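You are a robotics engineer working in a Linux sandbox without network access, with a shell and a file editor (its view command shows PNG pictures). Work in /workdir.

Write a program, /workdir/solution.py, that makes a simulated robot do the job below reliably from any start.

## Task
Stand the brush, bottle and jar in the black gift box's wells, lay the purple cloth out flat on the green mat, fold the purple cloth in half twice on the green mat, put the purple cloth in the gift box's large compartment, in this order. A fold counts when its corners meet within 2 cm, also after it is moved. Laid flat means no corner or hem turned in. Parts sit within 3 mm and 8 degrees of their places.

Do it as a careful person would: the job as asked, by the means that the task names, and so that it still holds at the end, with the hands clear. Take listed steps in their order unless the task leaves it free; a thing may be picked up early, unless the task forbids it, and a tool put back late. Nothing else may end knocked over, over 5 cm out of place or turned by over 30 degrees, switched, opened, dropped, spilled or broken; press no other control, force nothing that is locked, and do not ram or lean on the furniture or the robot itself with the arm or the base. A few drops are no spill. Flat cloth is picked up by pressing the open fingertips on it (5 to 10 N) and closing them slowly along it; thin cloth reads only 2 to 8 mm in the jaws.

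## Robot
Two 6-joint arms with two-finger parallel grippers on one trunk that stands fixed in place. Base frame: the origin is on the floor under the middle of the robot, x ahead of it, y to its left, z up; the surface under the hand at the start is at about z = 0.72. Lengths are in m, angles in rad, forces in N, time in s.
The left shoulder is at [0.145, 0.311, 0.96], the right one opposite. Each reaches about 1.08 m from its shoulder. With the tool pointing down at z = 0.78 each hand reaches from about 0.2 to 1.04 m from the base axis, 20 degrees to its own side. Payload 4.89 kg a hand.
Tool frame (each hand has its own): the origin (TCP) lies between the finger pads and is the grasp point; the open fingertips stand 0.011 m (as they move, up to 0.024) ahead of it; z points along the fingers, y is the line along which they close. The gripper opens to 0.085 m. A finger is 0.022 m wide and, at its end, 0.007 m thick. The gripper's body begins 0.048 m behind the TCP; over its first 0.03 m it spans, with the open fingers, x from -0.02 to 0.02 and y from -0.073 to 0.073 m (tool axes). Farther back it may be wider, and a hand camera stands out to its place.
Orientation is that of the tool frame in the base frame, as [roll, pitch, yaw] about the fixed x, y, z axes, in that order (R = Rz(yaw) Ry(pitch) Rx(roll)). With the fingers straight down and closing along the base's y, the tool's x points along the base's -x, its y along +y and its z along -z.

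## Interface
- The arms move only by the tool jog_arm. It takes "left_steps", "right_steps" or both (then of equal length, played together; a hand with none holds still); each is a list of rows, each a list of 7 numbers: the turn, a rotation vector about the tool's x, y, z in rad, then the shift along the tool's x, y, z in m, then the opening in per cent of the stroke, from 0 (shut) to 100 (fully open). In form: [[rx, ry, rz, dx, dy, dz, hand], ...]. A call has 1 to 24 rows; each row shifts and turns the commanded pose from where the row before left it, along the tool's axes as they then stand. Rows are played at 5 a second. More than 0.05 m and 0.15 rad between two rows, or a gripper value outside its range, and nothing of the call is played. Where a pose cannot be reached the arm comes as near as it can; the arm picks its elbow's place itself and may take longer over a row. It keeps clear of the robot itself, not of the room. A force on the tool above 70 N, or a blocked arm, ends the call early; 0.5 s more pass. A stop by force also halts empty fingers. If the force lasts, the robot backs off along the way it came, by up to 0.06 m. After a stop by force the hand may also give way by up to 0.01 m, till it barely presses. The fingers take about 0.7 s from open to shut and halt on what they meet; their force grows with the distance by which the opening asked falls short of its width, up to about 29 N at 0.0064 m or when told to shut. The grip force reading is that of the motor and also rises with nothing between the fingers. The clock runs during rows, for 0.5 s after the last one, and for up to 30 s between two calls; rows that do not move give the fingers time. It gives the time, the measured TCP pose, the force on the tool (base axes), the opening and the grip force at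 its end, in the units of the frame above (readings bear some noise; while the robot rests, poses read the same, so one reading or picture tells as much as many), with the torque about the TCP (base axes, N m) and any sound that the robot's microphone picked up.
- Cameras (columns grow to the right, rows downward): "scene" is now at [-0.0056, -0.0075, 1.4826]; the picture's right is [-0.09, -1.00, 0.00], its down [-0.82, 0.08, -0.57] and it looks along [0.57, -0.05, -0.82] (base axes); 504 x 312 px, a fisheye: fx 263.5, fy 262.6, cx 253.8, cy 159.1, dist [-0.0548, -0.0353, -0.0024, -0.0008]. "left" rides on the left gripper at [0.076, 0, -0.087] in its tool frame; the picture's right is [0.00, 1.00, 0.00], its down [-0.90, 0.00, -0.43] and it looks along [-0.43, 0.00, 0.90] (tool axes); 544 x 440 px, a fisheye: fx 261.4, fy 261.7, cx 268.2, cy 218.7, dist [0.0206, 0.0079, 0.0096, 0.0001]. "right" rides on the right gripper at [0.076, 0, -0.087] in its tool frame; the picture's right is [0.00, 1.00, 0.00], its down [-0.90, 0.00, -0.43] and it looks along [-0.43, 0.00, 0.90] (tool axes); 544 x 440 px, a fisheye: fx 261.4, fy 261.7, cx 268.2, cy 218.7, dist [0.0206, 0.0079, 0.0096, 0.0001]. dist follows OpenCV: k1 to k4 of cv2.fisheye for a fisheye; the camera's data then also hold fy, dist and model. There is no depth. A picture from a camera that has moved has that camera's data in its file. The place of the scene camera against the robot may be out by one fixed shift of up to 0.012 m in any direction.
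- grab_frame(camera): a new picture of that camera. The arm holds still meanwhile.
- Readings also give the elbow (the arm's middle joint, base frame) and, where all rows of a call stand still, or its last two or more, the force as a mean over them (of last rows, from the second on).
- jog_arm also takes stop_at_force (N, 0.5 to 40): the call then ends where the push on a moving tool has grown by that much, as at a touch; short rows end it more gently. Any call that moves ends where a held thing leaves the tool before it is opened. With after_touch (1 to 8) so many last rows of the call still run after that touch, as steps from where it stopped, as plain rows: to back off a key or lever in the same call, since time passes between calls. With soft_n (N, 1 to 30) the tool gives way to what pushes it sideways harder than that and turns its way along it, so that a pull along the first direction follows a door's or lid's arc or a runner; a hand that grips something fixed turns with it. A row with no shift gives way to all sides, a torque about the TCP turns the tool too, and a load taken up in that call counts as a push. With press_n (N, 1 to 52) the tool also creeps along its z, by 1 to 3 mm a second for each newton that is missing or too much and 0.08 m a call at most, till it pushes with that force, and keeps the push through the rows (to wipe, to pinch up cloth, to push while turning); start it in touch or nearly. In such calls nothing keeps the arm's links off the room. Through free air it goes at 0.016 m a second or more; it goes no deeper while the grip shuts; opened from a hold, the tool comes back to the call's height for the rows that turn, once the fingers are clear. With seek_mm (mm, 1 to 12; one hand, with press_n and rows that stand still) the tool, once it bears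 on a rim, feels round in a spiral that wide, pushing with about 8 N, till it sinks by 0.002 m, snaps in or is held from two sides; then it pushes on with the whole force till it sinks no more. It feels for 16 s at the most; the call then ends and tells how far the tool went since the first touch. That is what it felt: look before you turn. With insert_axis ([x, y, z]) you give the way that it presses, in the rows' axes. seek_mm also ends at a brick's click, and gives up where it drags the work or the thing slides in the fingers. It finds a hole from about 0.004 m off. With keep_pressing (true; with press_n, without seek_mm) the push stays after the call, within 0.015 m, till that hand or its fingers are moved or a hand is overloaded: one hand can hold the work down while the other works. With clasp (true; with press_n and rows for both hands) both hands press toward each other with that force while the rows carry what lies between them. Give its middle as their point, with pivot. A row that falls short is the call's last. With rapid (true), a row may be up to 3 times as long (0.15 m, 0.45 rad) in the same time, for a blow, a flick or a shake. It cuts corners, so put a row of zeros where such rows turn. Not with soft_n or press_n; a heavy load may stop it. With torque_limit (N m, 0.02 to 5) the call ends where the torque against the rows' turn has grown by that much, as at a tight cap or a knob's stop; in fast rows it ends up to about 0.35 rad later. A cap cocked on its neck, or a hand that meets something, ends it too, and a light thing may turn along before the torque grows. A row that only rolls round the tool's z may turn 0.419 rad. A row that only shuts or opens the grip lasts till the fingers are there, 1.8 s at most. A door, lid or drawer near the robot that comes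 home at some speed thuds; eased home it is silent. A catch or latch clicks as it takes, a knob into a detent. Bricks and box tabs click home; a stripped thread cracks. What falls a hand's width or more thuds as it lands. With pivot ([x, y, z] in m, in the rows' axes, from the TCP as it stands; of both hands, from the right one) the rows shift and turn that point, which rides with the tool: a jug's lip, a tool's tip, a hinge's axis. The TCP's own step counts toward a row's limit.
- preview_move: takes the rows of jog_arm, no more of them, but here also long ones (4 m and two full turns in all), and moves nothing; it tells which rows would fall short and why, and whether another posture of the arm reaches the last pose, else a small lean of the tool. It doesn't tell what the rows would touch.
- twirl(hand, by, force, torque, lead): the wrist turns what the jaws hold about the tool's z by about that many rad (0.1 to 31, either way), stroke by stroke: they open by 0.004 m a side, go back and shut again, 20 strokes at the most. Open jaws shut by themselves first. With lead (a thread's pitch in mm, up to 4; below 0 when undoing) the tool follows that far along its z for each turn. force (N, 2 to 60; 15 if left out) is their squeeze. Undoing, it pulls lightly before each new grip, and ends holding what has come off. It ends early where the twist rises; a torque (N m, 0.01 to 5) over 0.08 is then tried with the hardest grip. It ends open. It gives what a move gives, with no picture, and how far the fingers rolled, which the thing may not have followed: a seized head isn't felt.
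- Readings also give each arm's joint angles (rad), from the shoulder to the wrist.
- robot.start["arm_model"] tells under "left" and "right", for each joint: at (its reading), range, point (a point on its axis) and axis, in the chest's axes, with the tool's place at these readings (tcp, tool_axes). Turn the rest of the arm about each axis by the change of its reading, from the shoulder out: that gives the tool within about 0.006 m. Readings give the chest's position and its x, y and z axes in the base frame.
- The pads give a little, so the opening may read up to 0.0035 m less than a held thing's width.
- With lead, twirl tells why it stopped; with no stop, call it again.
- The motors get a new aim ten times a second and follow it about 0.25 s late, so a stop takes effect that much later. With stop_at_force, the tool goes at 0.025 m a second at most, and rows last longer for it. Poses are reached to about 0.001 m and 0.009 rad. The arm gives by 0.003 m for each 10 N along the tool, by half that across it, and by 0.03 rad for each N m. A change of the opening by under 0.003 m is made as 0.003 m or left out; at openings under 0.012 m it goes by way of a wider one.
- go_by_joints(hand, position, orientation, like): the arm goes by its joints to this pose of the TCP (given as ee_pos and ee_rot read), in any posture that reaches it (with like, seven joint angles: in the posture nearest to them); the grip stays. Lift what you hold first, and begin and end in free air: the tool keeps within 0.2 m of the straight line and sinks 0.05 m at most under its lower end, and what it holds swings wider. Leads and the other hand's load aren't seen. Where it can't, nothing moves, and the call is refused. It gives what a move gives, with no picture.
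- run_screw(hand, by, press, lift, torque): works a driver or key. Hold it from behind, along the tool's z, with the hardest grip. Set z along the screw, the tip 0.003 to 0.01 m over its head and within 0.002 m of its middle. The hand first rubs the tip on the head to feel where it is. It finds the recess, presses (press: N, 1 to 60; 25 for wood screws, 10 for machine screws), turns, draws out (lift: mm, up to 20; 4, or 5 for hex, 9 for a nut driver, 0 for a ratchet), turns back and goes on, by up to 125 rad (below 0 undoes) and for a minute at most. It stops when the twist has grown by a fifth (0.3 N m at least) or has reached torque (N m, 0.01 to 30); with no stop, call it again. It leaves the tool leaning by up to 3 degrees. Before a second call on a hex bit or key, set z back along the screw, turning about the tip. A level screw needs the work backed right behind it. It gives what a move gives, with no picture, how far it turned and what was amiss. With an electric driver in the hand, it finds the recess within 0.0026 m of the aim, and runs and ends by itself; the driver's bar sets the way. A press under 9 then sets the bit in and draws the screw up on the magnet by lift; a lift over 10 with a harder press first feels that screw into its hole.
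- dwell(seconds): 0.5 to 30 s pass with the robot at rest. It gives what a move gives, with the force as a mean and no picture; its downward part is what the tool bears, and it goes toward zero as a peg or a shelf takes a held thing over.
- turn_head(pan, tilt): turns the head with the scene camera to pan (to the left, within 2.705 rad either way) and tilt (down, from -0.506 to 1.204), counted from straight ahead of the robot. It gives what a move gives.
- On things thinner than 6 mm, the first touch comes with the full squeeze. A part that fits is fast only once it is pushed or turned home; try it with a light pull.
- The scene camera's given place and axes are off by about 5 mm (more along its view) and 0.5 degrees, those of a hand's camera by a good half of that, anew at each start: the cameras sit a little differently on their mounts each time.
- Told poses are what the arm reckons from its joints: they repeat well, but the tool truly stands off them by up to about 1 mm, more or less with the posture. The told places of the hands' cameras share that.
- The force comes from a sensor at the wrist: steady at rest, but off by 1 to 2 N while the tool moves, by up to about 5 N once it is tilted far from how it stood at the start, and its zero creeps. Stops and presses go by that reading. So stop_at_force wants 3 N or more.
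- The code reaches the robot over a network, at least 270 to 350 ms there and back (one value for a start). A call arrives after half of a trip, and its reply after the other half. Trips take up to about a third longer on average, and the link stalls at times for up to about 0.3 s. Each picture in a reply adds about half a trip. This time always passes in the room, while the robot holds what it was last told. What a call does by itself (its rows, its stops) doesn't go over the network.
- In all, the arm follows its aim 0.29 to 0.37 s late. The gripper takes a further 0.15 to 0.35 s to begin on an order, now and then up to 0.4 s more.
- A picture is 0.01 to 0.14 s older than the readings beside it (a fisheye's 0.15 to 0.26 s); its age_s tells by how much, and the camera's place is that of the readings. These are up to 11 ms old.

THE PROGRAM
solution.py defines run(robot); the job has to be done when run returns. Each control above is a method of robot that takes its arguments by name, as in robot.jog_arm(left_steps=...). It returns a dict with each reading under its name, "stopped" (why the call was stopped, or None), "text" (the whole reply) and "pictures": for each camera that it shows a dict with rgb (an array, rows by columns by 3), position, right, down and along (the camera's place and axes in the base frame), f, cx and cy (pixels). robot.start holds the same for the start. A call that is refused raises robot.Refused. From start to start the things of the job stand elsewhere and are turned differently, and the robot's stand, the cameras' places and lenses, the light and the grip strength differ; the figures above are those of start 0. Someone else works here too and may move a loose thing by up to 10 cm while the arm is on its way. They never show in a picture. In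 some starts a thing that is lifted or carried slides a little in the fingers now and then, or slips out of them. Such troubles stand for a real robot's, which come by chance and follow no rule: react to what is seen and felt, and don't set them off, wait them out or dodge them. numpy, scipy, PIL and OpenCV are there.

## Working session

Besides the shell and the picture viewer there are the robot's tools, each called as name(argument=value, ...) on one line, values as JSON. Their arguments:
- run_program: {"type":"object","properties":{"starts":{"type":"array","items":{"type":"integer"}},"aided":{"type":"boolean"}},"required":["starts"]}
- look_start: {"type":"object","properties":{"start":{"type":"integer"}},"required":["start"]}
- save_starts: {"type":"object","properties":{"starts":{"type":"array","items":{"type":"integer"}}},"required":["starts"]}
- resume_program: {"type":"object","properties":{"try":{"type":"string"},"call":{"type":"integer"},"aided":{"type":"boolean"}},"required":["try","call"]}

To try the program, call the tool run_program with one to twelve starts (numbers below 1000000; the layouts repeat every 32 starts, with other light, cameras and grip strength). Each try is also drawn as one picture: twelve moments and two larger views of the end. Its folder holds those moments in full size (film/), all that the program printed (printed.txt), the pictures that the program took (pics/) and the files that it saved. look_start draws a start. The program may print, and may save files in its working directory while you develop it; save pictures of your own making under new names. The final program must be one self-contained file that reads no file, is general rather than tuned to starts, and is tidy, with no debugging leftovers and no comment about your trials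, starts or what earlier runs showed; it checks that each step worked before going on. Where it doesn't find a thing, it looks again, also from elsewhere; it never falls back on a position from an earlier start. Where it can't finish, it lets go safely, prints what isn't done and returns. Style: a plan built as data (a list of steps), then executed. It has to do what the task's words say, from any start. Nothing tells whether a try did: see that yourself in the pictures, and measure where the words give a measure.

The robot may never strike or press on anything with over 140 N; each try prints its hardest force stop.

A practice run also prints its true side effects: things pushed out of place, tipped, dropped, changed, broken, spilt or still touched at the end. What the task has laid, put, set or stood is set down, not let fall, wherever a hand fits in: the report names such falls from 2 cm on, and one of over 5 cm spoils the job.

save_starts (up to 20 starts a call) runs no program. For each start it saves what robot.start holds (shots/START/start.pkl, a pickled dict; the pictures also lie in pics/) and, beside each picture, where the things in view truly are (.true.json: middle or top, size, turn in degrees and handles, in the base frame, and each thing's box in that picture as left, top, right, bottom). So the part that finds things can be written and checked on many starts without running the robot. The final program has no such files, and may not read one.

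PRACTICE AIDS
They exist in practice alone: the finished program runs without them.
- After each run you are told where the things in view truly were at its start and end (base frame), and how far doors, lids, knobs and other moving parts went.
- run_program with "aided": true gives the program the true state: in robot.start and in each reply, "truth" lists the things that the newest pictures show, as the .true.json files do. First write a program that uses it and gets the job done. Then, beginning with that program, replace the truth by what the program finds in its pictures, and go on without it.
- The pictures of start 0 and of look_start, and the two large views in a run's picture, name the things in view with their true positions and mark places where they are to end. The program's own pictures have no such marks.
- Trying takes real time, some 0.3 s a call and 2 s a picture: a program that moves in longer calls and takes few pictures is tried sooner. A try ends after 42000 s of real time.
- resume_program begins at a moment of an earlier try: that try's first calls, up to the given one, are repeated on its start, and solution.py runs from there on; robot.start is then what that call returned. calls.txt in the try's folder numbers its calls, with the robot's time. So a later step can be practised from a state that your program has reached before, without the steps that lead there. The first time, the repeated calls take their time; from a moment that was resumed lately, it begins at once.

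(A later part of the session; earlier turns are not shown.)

```bash
cd /workdir && python t/flat.py 020 2>&1 | head; sed -i "s/if 'PARTS DONE' in r: t0=t/if t0 is None and ('PARTS DONE' in r or 'STEP lay' in r): t0=t/; s/elif 'FLAT' in r:/elif r.startswith('flat v'):/" t/flat.py; python t/flat.py 020; for d in runs/020_start*; do echo -n "$(basename $d) "; grep STEP $d/log.txt | awk '{printf "%s:%s/%s ", $3$5, int($1), $NF}'; tail -1 $d/log.txt; done
```

```text
33 
34 
35 
36 
39 
42 
45 
48 
50 
51 
33 P24 K37 s207 P37 K35 s201 P36 K41 s259 H84 s213 H94 s220 R95(18) i2 R100(11) i2 R99(6) FLAT@439 F1:4/6 F2:24 F2:13 F2:13 F2:11
34 
35 P20 K47 s203 H82 s218 H93 s232 R97(17) i2 R99(12) i2 R100(10) i2 R99(10) slide R100(8) FLAT@309 F1:7/20 F2:34 F2:28 F2:29 F2:28
36 P21 K30 s209 P26 K34 s262 H39 s217 R95(18) i2 R99(5) FLAT@233 F1:4/8 F2:31 F2:20 F2:24 F2:16
39 P18 K41 s264 H65 s222 R96(15) i2 R100(5) FLAT@173 F1:11/6 F2:36 F2:45 F2:36 F2:36
42 P19 K26 s224 H44 s216 R96(10) slide R98(8) i2 R98(5) FLAT@194 F1:8/4 F2:29 F2:15 F2:25 F2:23
45 P19 K38 s218 H62 s220 H90 s224 R94(14) slide R97(12) i2 R100(5) slide R99(5) FLAT@253 F1:6/15 F2:64 F2:74 F2:76 F2:75
48 P30 K30 s290 P42 K39 s291 P44 K41 s280 H54 s253 P53 K39 s279 P33 K26 s242 H35 s357 H50 s204
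50 P20 K37 s218 P36 K41 s239 H78 s227 R95(25) i2 R97(6) FLAT@261 F1:6/16 F2:55 !slipfing F2:110 F2:171 F2:171 F2:170
51 
57 P21 K30 s223 H34 s308 P37 K30 s204 P34 K25 s205 H32 s302 H48 s214 R95(12) slide R94(12) i2 R96(8) i2 R96(7) FLAT@486 F1:11/7 F2:85 F2:70 F2:68 F2:67
63 P19 K39 s160 H77 s236 H93 s220 R98(13) slide R100(11) i2 R98(7) i2 R100(4) FLAT@268 F1:5/11 F2:22 F2:19 F2:21 F2:20
020_start33 findgreen:0/0 calibratehands':9/40 standbrush:86/332 standbottle:222/813 standjar:301/1029 laypurple:377/1264 foldpurple:814/4878 foldpurple:869/5228 putpurple:934/5664 seethe:1011/6126 1135.4 real 6520.600161552429
020_start34 findgreen:0/0 calibratehands':9/34 standbrush:84/329 standbrush:162/584 standbrush:242/839 standbrush:255/873 standbrush:268/916 standbrush:281/951 standbrush:294/988  314.3 real 1033.6475141048431
020_start35 findgreen:0/0 calibratehands':11/46 standbrush:88/349 standbottle:202/712 standjar:403/1334 laypurple:494/1639 foldpurple:800/3693 foldpurple:859/4164 putpurple:922/4504 seethe:998/4853 1106.6 real 5304.869859933853
020_start36 findgreen:0/0 calibratehands':9/38 standbrush:84/313 standbottle:175/578 standjar:243/788 laypurple:312/960 foldpurple:543/3029 foldpurple:600/3468 putpurple:671/4074 seethe:747/4400  834.5 real 4688.999875068665
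020_start39 findgreen:0/0 calibratehands':9/41 standbrush:84/319 standbottle:196/729 standjar:265/922 laypurple:331/1103 foldpurple:499/2344 foldpurple:555/2683 putpurple:621/3206 seethe:697/3789  787.6 real 4217.6387441158295
020_start42 findgreen:0/0 calibratehands':10/41 standbrush:89/331 standbottle:184/612 standjar:363/1117 laypurple:462/1446 foldpurple:654/3015 foldpurple:708/3444 putpurple:779/4089 seethe:849/4408  939.8 real 4724.7683799266815
020_start45 findgreen:0/0 calibratehands':9/36 standbrush:83/311 standbottle:185/653 standjar:253/846 laypurple:322/1033 foldpurple:572/2753 foldpurple:622/3074 putpurple:684/3612 seethe:753/4143  836.8 real 4452.4414393901825
020_start48 findgreen:0/0 calibratehands':10/39 standbrush:87/313 standbottle:217/718 standjar:285/902 laypurple:380/1193  947.9 real 6199.247769355774
020_start50 findgreen:0/0 calibratehands':10/40 standbrush:90/308 standbottle:181/559 standjar:255/784 laypurple:325/956 foldpurple:583/2960 foldpurple:642/3395 putpurple:712/4062 putpurple:764/4265 seethe:849/4693  945.0 real 5013.242098808289
020_start51 findgreen:0/0 calibratehands':9/32 standbrush:91/311 standbrush:183/574 standbottle:317/966 standbottle:377/1111 standbottle:613/1699 standbottle:671/1849 standbottle:899/2421 standbottle:942/2524 standbottle:996/2654 1221.8 real 3228.6425235271454
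020_start57 findgreen:0/0 calibratehands':11/45 standbrush:87/340 standbottle:197/729 standjar:268/948 laypurple:336/1146 foldpurple:820/5421 foldpurple:883/5823 putpurple:945/6233 seethe:1025/6601 1115.2 real 7074.95724773407
020_start63 findgreen:0/0 calibratehands':9/39 standbrush:84/317 standbottle:176/603 standjar:248/836 laypurple:323/1045 foldpurple:588/2991 foldpurple:641/3397 putpurple:716/4080 seethe:795/4482  885.8 real 4856.668013334274
```

```bash
cd /workdir && for s in 33 35 36 39; do echo == $s; head -1 runs/020_start$s/log.txt | cut -c40-; sed -n '/flat v/,$p' runs/020_start$s/log.txt | grep -v "lean \[\|still there\|closeup\|STEP\|  press \|  shut\|TRUE seat\|box 0\|stow hand\|laying\|take fold" | sed -E 's/np.float64//g; s/ +/ /g; s/sides.*dg \[[^]]*\].*//' | cut -c1-170; done
```

```text
== 33
0.0, 'edge': 0, 'sweep': 0.045, 'fold1': (0.048, 7, 0.031), 'fold2': (0.048, 10, 0.029), 'stow': 'free'}
 816.9 flat v 74 open 0.99 top 10 
 816.9 seen 1.02 [285 291 291 294] gaps [6 4 3 4] flaw 6.4
 842.2 nip [('left', [-0.05, 0.0, 0.0], 0.0024, 23.7), ('right', [-0.05, -0.01, -0.0], 0.0024, 23.1)]
 842.2 pinched v 79 [0.0024, 0.0024] [[-124, -151, -12], [128, -146, -6], [131, 148, -12], [-127, 142, -12]]
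 842.2 reaches [131. 131. 127. 129.]
 848.1 hanging v 80 [0.0024, 0.0024] [[-30, -148, -123], [4, -143, -131], [12, 147, -134], [-7, 142, -127]]
 852.4 carried v 81 [0.0024, 0.0024] [[-128, -150, -2], [-128, -147, -4], [-132, 147, -4], [-131, 143, 1]]
 869.1 folded1 v 83 open 0.51 top 11 
 869.1 seen 0.51 [288 145 296 147] gaps [4 3 2 2] flaw 151.3
 869.1 FOLDED1 [(4, [0, -3, 2]), (6, [1, -4, 5])]
 894.2 nip [('right', [1.57, 0.0, 0.15], 0.0043, 23.9), ('left', [-1.57, 0.01, -0.15], 0.0043, 23.8)]
 894.2 pinched v 88 [0.0043, 0.0043] [[-133, 69, -12], [-131, 71, -15], [115, 86, -15], [111, 84, -10]]
 894.2 reaches [134. 131. 122. 131.]
 900.5 hanging v 89 [0.0043, 0.0043] [[-27, 75, -125], [-14, 71, -133], [0, 76, -134], [8, 77, -123]]
 904.6 carried v 90 [0.0049, 0.0043] [[-134, 71, -2], [-133, 72, -8], [-129, 75, -8], [-111, 79, -8]]
 923.6 folded2 v 92 open 0.25 top 21 
 923.6 seen 0.26 [147 148 148 146] gaps [1 6 1 3] flaw 144.4
 923.6 FOLDED2 24 [[-6, -3, 7], [-6, -3, 1], [-3, 0, 1], [15, 5, 1]]
 966.9 nip [('right', [1.56, -0.0, 0.0], 0.0041, 24.1)]
 966.9 pinched3 v 99 [0.0041] [[-131, 68, -12], [-132, 69, -19], [-130, 72, -20], [-111, 77, -20]]
 966.9 stowing [1.02, 0.63, 3.32, 0.34]
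 975.1 hanging3 v 100 [0.0041] [[-23, 63, -132], [-5, 62, -140], [2, 70, -140], [14, 65, -136]]
 980.6 carried3 v 101 [0.0041] [[-137, 63, 3], [-138, 64, -6], [-134, 70, -7], [-130, 66, -8]]
1002.2 folded2 v 103 open 0.26 top 30 
1002.2 seen 0.27 [145 149 153 147] gaps [1 2 6 1] flaw 143.1
1002.2 FOLDED2 13 [[-2, -3, 23], [-3, -2, 15], [1, 4, 14], [5, 0, 13]]
1002.2 off lead/left [-8. -3.]
1032.9 seated? brush 0.96 [ 1.9827 1.1837 -0.5261] 0.3
1032.9 seated? bottle 0.68 [ 1.8579 -0.0186 0.0832] 0.0
1032.9 seated? jar 0.92 [ 1.1939 -0.0616 0.6448] 0.0
1041.7 smooth 0.17022643882289382
1057.3 unpinch [('right', array([0.1, 0.5, 5.1]), (0.0156))]
1076.7 folded2 v 110 open 0.25 top 29 
1076.7 seen 0.27 [146 152 153 147] gaps [ 1 2 5 -1] flaw 139.7
1076.7 FOLDED2 13 [[-2, -3, 23], [-3, -2, 15], [1, 4, 14], [5, 1, 13]]
1126.1 folded2 v 112 open 0.25 top 29 
1126.1 seen 0.27 [146 152 154 147] gaps [2 2 5 0] flaw 139.4
1126.1 FOLDED2 11 [[-2, -2, 21], [-4, -2, 15], [1, 3, 14], [5, 0, 13]]
1135.4 real 6520.600161552429
== 35
0.0, 'edge': 0, 'sweep': 0.045, 'fold1': (0.048, 7, 0.031), 'fold2': (0.043, 10, 0.029), 'stow': 'free'}
 803.3 flat v 86 open 1.0 top 7 
 803.3 seen 1.01 [290 289 291 286] gaps [4 9 0 5] flaw 10.3
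 832.7 nip [('left', [-0.0, 0.0, 0.0], 0.0023, 23.7), ('right', [0.01, -0.0, 0.0], 0.0023, 23.4)]
 832.7 pinched v 91 [0.0023, 0.0023] [[-131, -151, -11], [126, -147, -12], [129, 144, -14], [-118, 130, -14]]
 832.7 reaches [129. 129. 129. 131.]
 838.8 hanging v 92 [0.0023, 0.0023] [[-15, -149, -135], [7, -144, -133], [-1, 145, -132], [2, 128, -113]]
 842.9 carried v 93 [0.0023, 0.0023] [[-132, -153, 0], [-127, -150, -3], [-132, 145, -3], [-120, 129, -2]]
 859.7 folded1 v 95 open 0.5 top 12 
 859.7 seen 0.51 [144 292 146 293] gaps [ 1 4 3 -1] flaw 149.3
 859.7 FOLDED1 [(7, [-5, -3, 3]), (20, [12, -16, 2])]
 883.1 nip [('right', [1.61, -0.01, 0.15], 0.006, 14.6), ('left', [-1.53, 0.0, -0.19], 0.0044, 17.1)]
 883.1 pinched v 100 [0.0044, 0.006] [[-133, 79, -12], [-130, 74, -14], [131, 72, -14], [114, 60, -13]]
 883.1 reaches [132. 131. 132. 132.]
 889.6 hanging v 101 [0.0044, 0.006] [[-14, 78, -133], [-7, 71, -134], [8, 73, -135], [6, 58, -119]]
 893.8 carried v 102 [0.0044, 0.006] [[-133, 80, -3], [-131, 75, -7], [-128, 77, -7], [-104, 63, -5]]
 911.6 folded2 v 104 open 0.27 top 16 
 911.6 seen 0.26 [145 148 148 147] gaps [2 0 4 1] flaw 141.5
 911.6 FOLDED2 34 [[-10, 6, 5], [-7, 1, 1], [-4, 3, 1], [21, -10, 3]]
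 957.8 nip [('right', [1.59, -0.01, -0.0], 0.0044, 23.6)]
 957.8 pinched3 v 111 [0.0044] [[-132, 75, -15], [-132, 70, -20], [-129, 71, -20], [-104, 58, -18]]
 957.8 stowing [0.31, 0.16, 4.1, 0.62]
 964.3 hanging3 v 112 [0.0044] [[-11, 74, -135], [-2, 65, -140], [14, 69, -138], [9, 50, -126]]
 969.9 carried3 v 113 [0.0044] [[-138, 70, -1], [-137, 64, -6], [-136, 65, -7], [-119, 50, -5]]
 989.4 folded2 v 115 open 0.27 top 28 
 989.4 seen 0.27 [145 148 153 149] gaps [0 1 3 4] flaw 140.1
 989.4 FOLDED2 28 [[-5, 8, 19], [-5, 2, 14], [-3, 3, 13], [14, -12, 15]]
 989.4 off lead/left [-7. -2.]
1012.2 seated? brush 0.95 [-0.1736 0.4589 -2.3824] 0.5
1012.2 seated? bottle 0.87 [-0.3726 0.4461 -0.2772] 0.0
1012.2 seated? jar 0.72 [-1.207 -0.0455 -2.2411] 0.0
1019.2 smooth 0.19254394704924496
1035.6 unpinch [('right', array([ 0.4, -1. , 4.6]), (0.016))]
1036.9 stopped stopped in row 1 (right hand): the held thing left the tool; the commanded pose is now the measured one
1052.9 folded2 v 122 open 0.27 top 28 
1052.9 seen 0.27 [145 150 154 150] gaps [0 1 2 4] flaw 139.8
1052.9 FOLDED2 29 [[-6, 8, 20], [-5, 2, 14], [-3, 3, 13], [14, -12, 15]]
1097.3 folded2 v 124 open 0.27 top 28 
1097.3 seen 0.27 [146 150 153 150] gaps [0 1 2 4] flaw 138.0
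1097.3 FOLDED2 28 [[-5, 8, 19], [-5, 2, 14], [-3, 3, 13], [14, -12, 15]]
1106.6 real 5304.869859933853
== 36
0.0, 'edge': 1, 'sweep': 0.045, 'fold1': (0.04, 7, 0.085), 'fold2': (0.048, 10, 0.029), 'stow': 'pressed'}
 545.4 flat v 64 open 0.99 top 12 
 545.4 seen 1.02 [292 287 288 295] gaps [2 6 3 3] flaw 5.5
 575.6 nip [('left', [-0.17, 0.0, -0.0], 0.0023, 45.0), ('right', [-0.17, -0.0, -0.0], 0.002, 44.6)]
 575.6 pinched v 69 [0.0023, 0.002] [[127, -147, -12], [129, 148, -13], [-130, 152, -12], [-130, -142, -12]]
 575.6 reaches [132. 135. 129. 132.]
 580.6 hanging v 70 [0.0023, 0.002] [[-15, 147, -128], [9, -146, -129], [12, -153, -132], [20, 140, -132]]
 584.6 carried v 71 [0.0023, 0.002] [[-128, 149, -1], [-132, -145, -4], [-128, -153, -4], [-127, 144, -3]]
 600.4 folded1 v 73 open 0.51 top 13 
 600.4 seen 0.52 [288 145 299 146] gaps [-2 -3 5 5] flaw 151.6
 600.4 FOLDED1 [(4, [-1, 4, 2]), (8, [-5, 6, 0])]
 627.2 nip [('left', [-1.73, -0.03, -0.15], 0.0052, 6.9), ('right', [1.42, 0.03, 0.15], 0.0035, 44.9)]
 627.2 pinched v 78 [0.0052, 0.0035] [[127, 57, -9], [-109, 86, -15], [-124, 82, -15], [130, 63, -15]]
 627.2 reaches [132. 124. 127. 127.]
 634.6 hanging v 79 [0.0049, 0.0035] [[-25, -46, -117], [-5, -77, -123], [-9, -75, -135], [-20, -60, -133]]
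 638.6 carried v 80 [0.0049, 0.0041] [[-121, -55, 4], [-112, -84, -1], [-132, -75, -5], [-133, -68, -3]]
 656.6 folded2 v 82 open 0.27 top 36 
 656.6 seen 0.26 [149 149 149 144] gaps [ 3 6 13 -1] flaw 155.8
 656.6 FOLDED2 31 [[3, 15, 13], [12, -14, 8], [-7, -3, 4], [-8, 2, 6]]
 711.4 nip [('right', [1.49, 0.0, -0.01], 0.0032, 45.5)]
 711.4 pinched3 v 89 [0.0032] [[-120, -45, -6], [-114, -72, -9], [-132, -60, -13], [-133, -53, -11]]
 711.4 stowing [1.92, 0.64, 3.33, 0.02]
 719.2 hanging3 v 90 [0.0032] [[-21, -52, -122], [7, -68, -131], [3, -75, -136], [-15, -67, -133]]
 724.6 carried3 v 91 [0.0032] [[-118, -62, 6], [-128, -72, -5], [-133, -72, -2], [-136, -65, -2]]
 737.8 folded2 v 93 open 0.26 top 35 
 737.8 seen 0.26 [144 150 151 143] gaps [3 3 6 3] flaw 146.2
 737.8 FOLDED2 20 [[11, 5, 26], [0, -4, 15], [-5, -4, 17], [-6, 3, 18]]
 737.8 off lead/left [-6. -0.]
 760.8 seated? brush 0.96 [-0.0667 1.2473 -0.4718] 0.2
 760.8 seated? bottle 0.84 [ 0.0498 0.4027 -0.0236] 0.0
 760.8 seated? jar 0.91 [0.2456 0.6057 2.1088] 0.0
 769.0 smooth 0.23375093263419816
 781.3 unpinch [('right', array([ 0. , 0.1, -0.4]), (0.0179))]
 792.2 folded2 v 100 open 0.26 top 42 
 792.2 seen 0.27 [146 155 152 142] gaps [1 3 8 3] flaw 144.6
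 792.2 FOLDED2 24 [[0, 9, 34], [2, -5, 14], [-2, -5, 17], [-1, 2, 18]]
 824.5 folded2 v 102 open 0.26 top 32 
 824.5 seen 0.27 [144 153 153 144] gaps [1 1 8 4] flaw 142.5
 824.5 FOLDED2 16 [[0, 7, 24], [3, -5, 14], [-2, -5, 16], [-2, 2, 17]]
 834.5 real 4688.999875068665
== 39
0.0, 'edge': 0, 'sweep': 0.02, 'fold1': (0.04, 7, 0.085), 'fold2': (0.04, 10, 0.085), 'stow': 'ridge'}
 505.3 flat v 64 open 1.0 top 10 
 505.3 seen 1.01 [293 291 285 286] gaps [0 4 2 2] flaw 4.3
 528.9 nip [('right', [0.06, -0.0, -0.0], 0.0024, 20.8), ('left', [0.06, -0.0, -0.0], 0.0024, 20.9)]
 528.9 pinched v 69 [0.0024, 0.0024] [[-130, -150, -7], [-130, 145, -14], [131, 150, -11], [129, -142, -11]]
 528.9 reaches [128. 128. 133. 130.]
 534.1 hanging v 70 [0.0024, 0.0024] [[15, 148, -129], [6, -144, -134], [-2, -149, -135], [-2, 142, -131]]
 538.2 carried v 71 [0.0024, 0.0024] [[-129, 151, -4], [-129, -146, -4], [-133, -150, -1], [-132, 144, 0]]
 555.8 folded1 v 73 open 0.51 top 13 
 555.8 seen 0.51 [144 292 143 296] gaps [ 3 -1 0 4] flaw 151.2
 555.8 FOLDED1 [(11, [4, 9, -4]), (6, [4, 4, -3])]
 580.1 nip [('left', [-1.5, 0.01, -0.15], 0.0024, 21.3), ('right', [1.65, -0.01, 0.15], 0.0044, 4.0)]
 580.1 pinched v 78 [0.0024, 0.0044] [[133, 72, -13], [-128, 74, -13], [-131, 77, -10], [124, 74, -9]]
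 580.1 reaches [130. 131. 130. 125.]
 588.0 hanging v 79 [0.0024, 0.0044] [[3, -62, -140], [14, -59, -138], [19, -81, -126], [-14, -70, -127]]
 592.0 carried v 80 [0.0024, 0.0048] [[-138, -60, -8], [-133, -51, -8], [-108, -76, -8], [-127, -68, -1]]
 610.8 folded2 v 82 open 0.27 top 28 
 610.8 seen 0.27 [150 151 153 144] gaps [11 3 12 4] flaw 155.9
 610.8 FOLDED2 36 [[-12, 5, 1], [-5, 12, 1], [19, -14, 1], [-1, -2, 9]]
 661.7 nip [('right', [1.51, 0.0, -0.0], 0.0027, 20.9)]
 661.7 pinched3 v 89 [0.0027] [[-111, -61, -14], [-112, -49, -14], [-87, -75, -14], [-100, -65, 0]]
 661.7 stowing [1.69, 0.61, 3.29, 0.04]
 669.3 hanging3 v 90 [0.0027] [[-6, -80, -80], [10, -76, -119], [25, -77, -136], [-25, -75, -69]]
 674.9 carried3 v 91 [0.0027] [[-93, -79, -4], [-127, -64, -5], [-127, -74, -7], [-85, -75, 6]]
 688.5 folded2 v 93 open 0.26 top 47 
 688.5 seen 0.26 [142 154 148 147] gaps [-1 4 3 7] flaw 148.6
 688.5 FOLDED2 45 [[15, -6, 15], [-19, 9, 15], [-19, -1, 13], [23, -3, 25]]
 688.5 off lead/left [-11. -2.]
 710.5 seated? brush 0.96 [-0.8874 1.329 -1.7921] 0.0
 710.5 seated? bottle 0.86 [-0.0099 0.5321 -0.3637] 0.0
 710.5 seated? jar 0.93 [-0.5897 0.4884 1.4123] 0.0
 718.7 smooth 0.21182382498588295
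 731.0 unpinch [('right', array([-0.9, 0.2, 0.3]), (0.0177))]
 741.9 folded2 v 100 open 0.26 top 51 
 741.9 seen 0.26 [141 152 149 145] gaps [0 1 3 8] flaw 149.5
 741.9 FOLDED2 36 [[12, -5, 15], [-15, 9, 15], [-15, -1, 13], [17, -3, 25]]
 777.5 folded2 v 102 open 0.26 top 51 
 777.5 seen 0.26 [142 152 149 147] gaps [-1 1 3 8] flaw 150.4
 777.5 FOLDED2 36 [[13, -6, 14], [-15, 9, 14], [-15, -1, 13], [17, -3, 24]]
 787.6 real 4217.6387441158295
```

```bash
cd /workdir; ls; ls dev t; wc -l dev/*.py; cp -r dev dev020
```

```text
__pycache__
dev
dev018
dev019
pics
runs
shots
solution.py
start0
t
v
dev:
aid.py
arms.py
base.py
cloth.py
core.py
dbg.py
e1.py
e10.py
e11.py
e12.py
e13.py
e14.py
e15.py
e2.py
e3.py
e4.py
e5.py
e6.py
e7.py
e8.py
e9.py
fold.py
grid.py
mk.sh
mont.py
off.py
old13_cloth.py
old13_fold.py
old13_pinch.py
old16
old_cloth.py
old_core.py
old_pinch.py
old_sheet.py
parts.py
pinch.py
plan.py
room.py
sheet.py
sol_013.py
things.py

t:
a1.py
apex.py
box3.py
c1.py
c2.py
c3.py
c4.py
c5.py
col.py
corn.py
cu.py
err.pkl
flat.py
hem.py
inl.py
j.py
l19.py
lay.py
lay2.py
m2.py
mock.py
outl.pkl
p1.py
prof.py
reach.py
seat.py
seat2.py
shear.py
short.py
sides.py
top.py
trans.py
v1.py
v2.py
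v3.py
v4.py
v5.py
w1.py
w2.py
w3.py
wells.py
z.py
zoom.py
    12 dev/aid.py
   238 dev/arms.py
   141 dev/base.py
   263 dev/cloth.py
   200 dev/core.py
   101 dev/dbg.py
    30 dev/e1.py
    34 dev/e10.py
    43 dev/e11.py
    47 dev/e12.py
    16 dev/e13.py
    47 dev/e14.py
    61 dev/e15.py
    23 dev/e2.py
    51 dev/e3.py
   123 dev/e4.py
   118 dev/e5.py
   275 dev/e6.py
    37 dev/e7.py
    16 dev/e8.py
    23 dev/e9.py
   187 dev/fold.py
    19 dev/grid.py
    16 dev/mont.py
    33 dev/off.py
   207 dev/old13_cloth.py
    99 dev/old13_fold.py
   180 dev/old13_pinch.py
   308 dev/old_cloth.py
   257 dev/old_core.py
   154 dev/old_pinch.py
    78 dev/old_sheet.py
   248 dev/parts.py
   254 dev/pinch.py
    56 dev/plan.py
   218 dev/room.py
   123 dev/sheet.py
  1743 dev/sol_013.py
   251 dev/things.py
  6330 total
```

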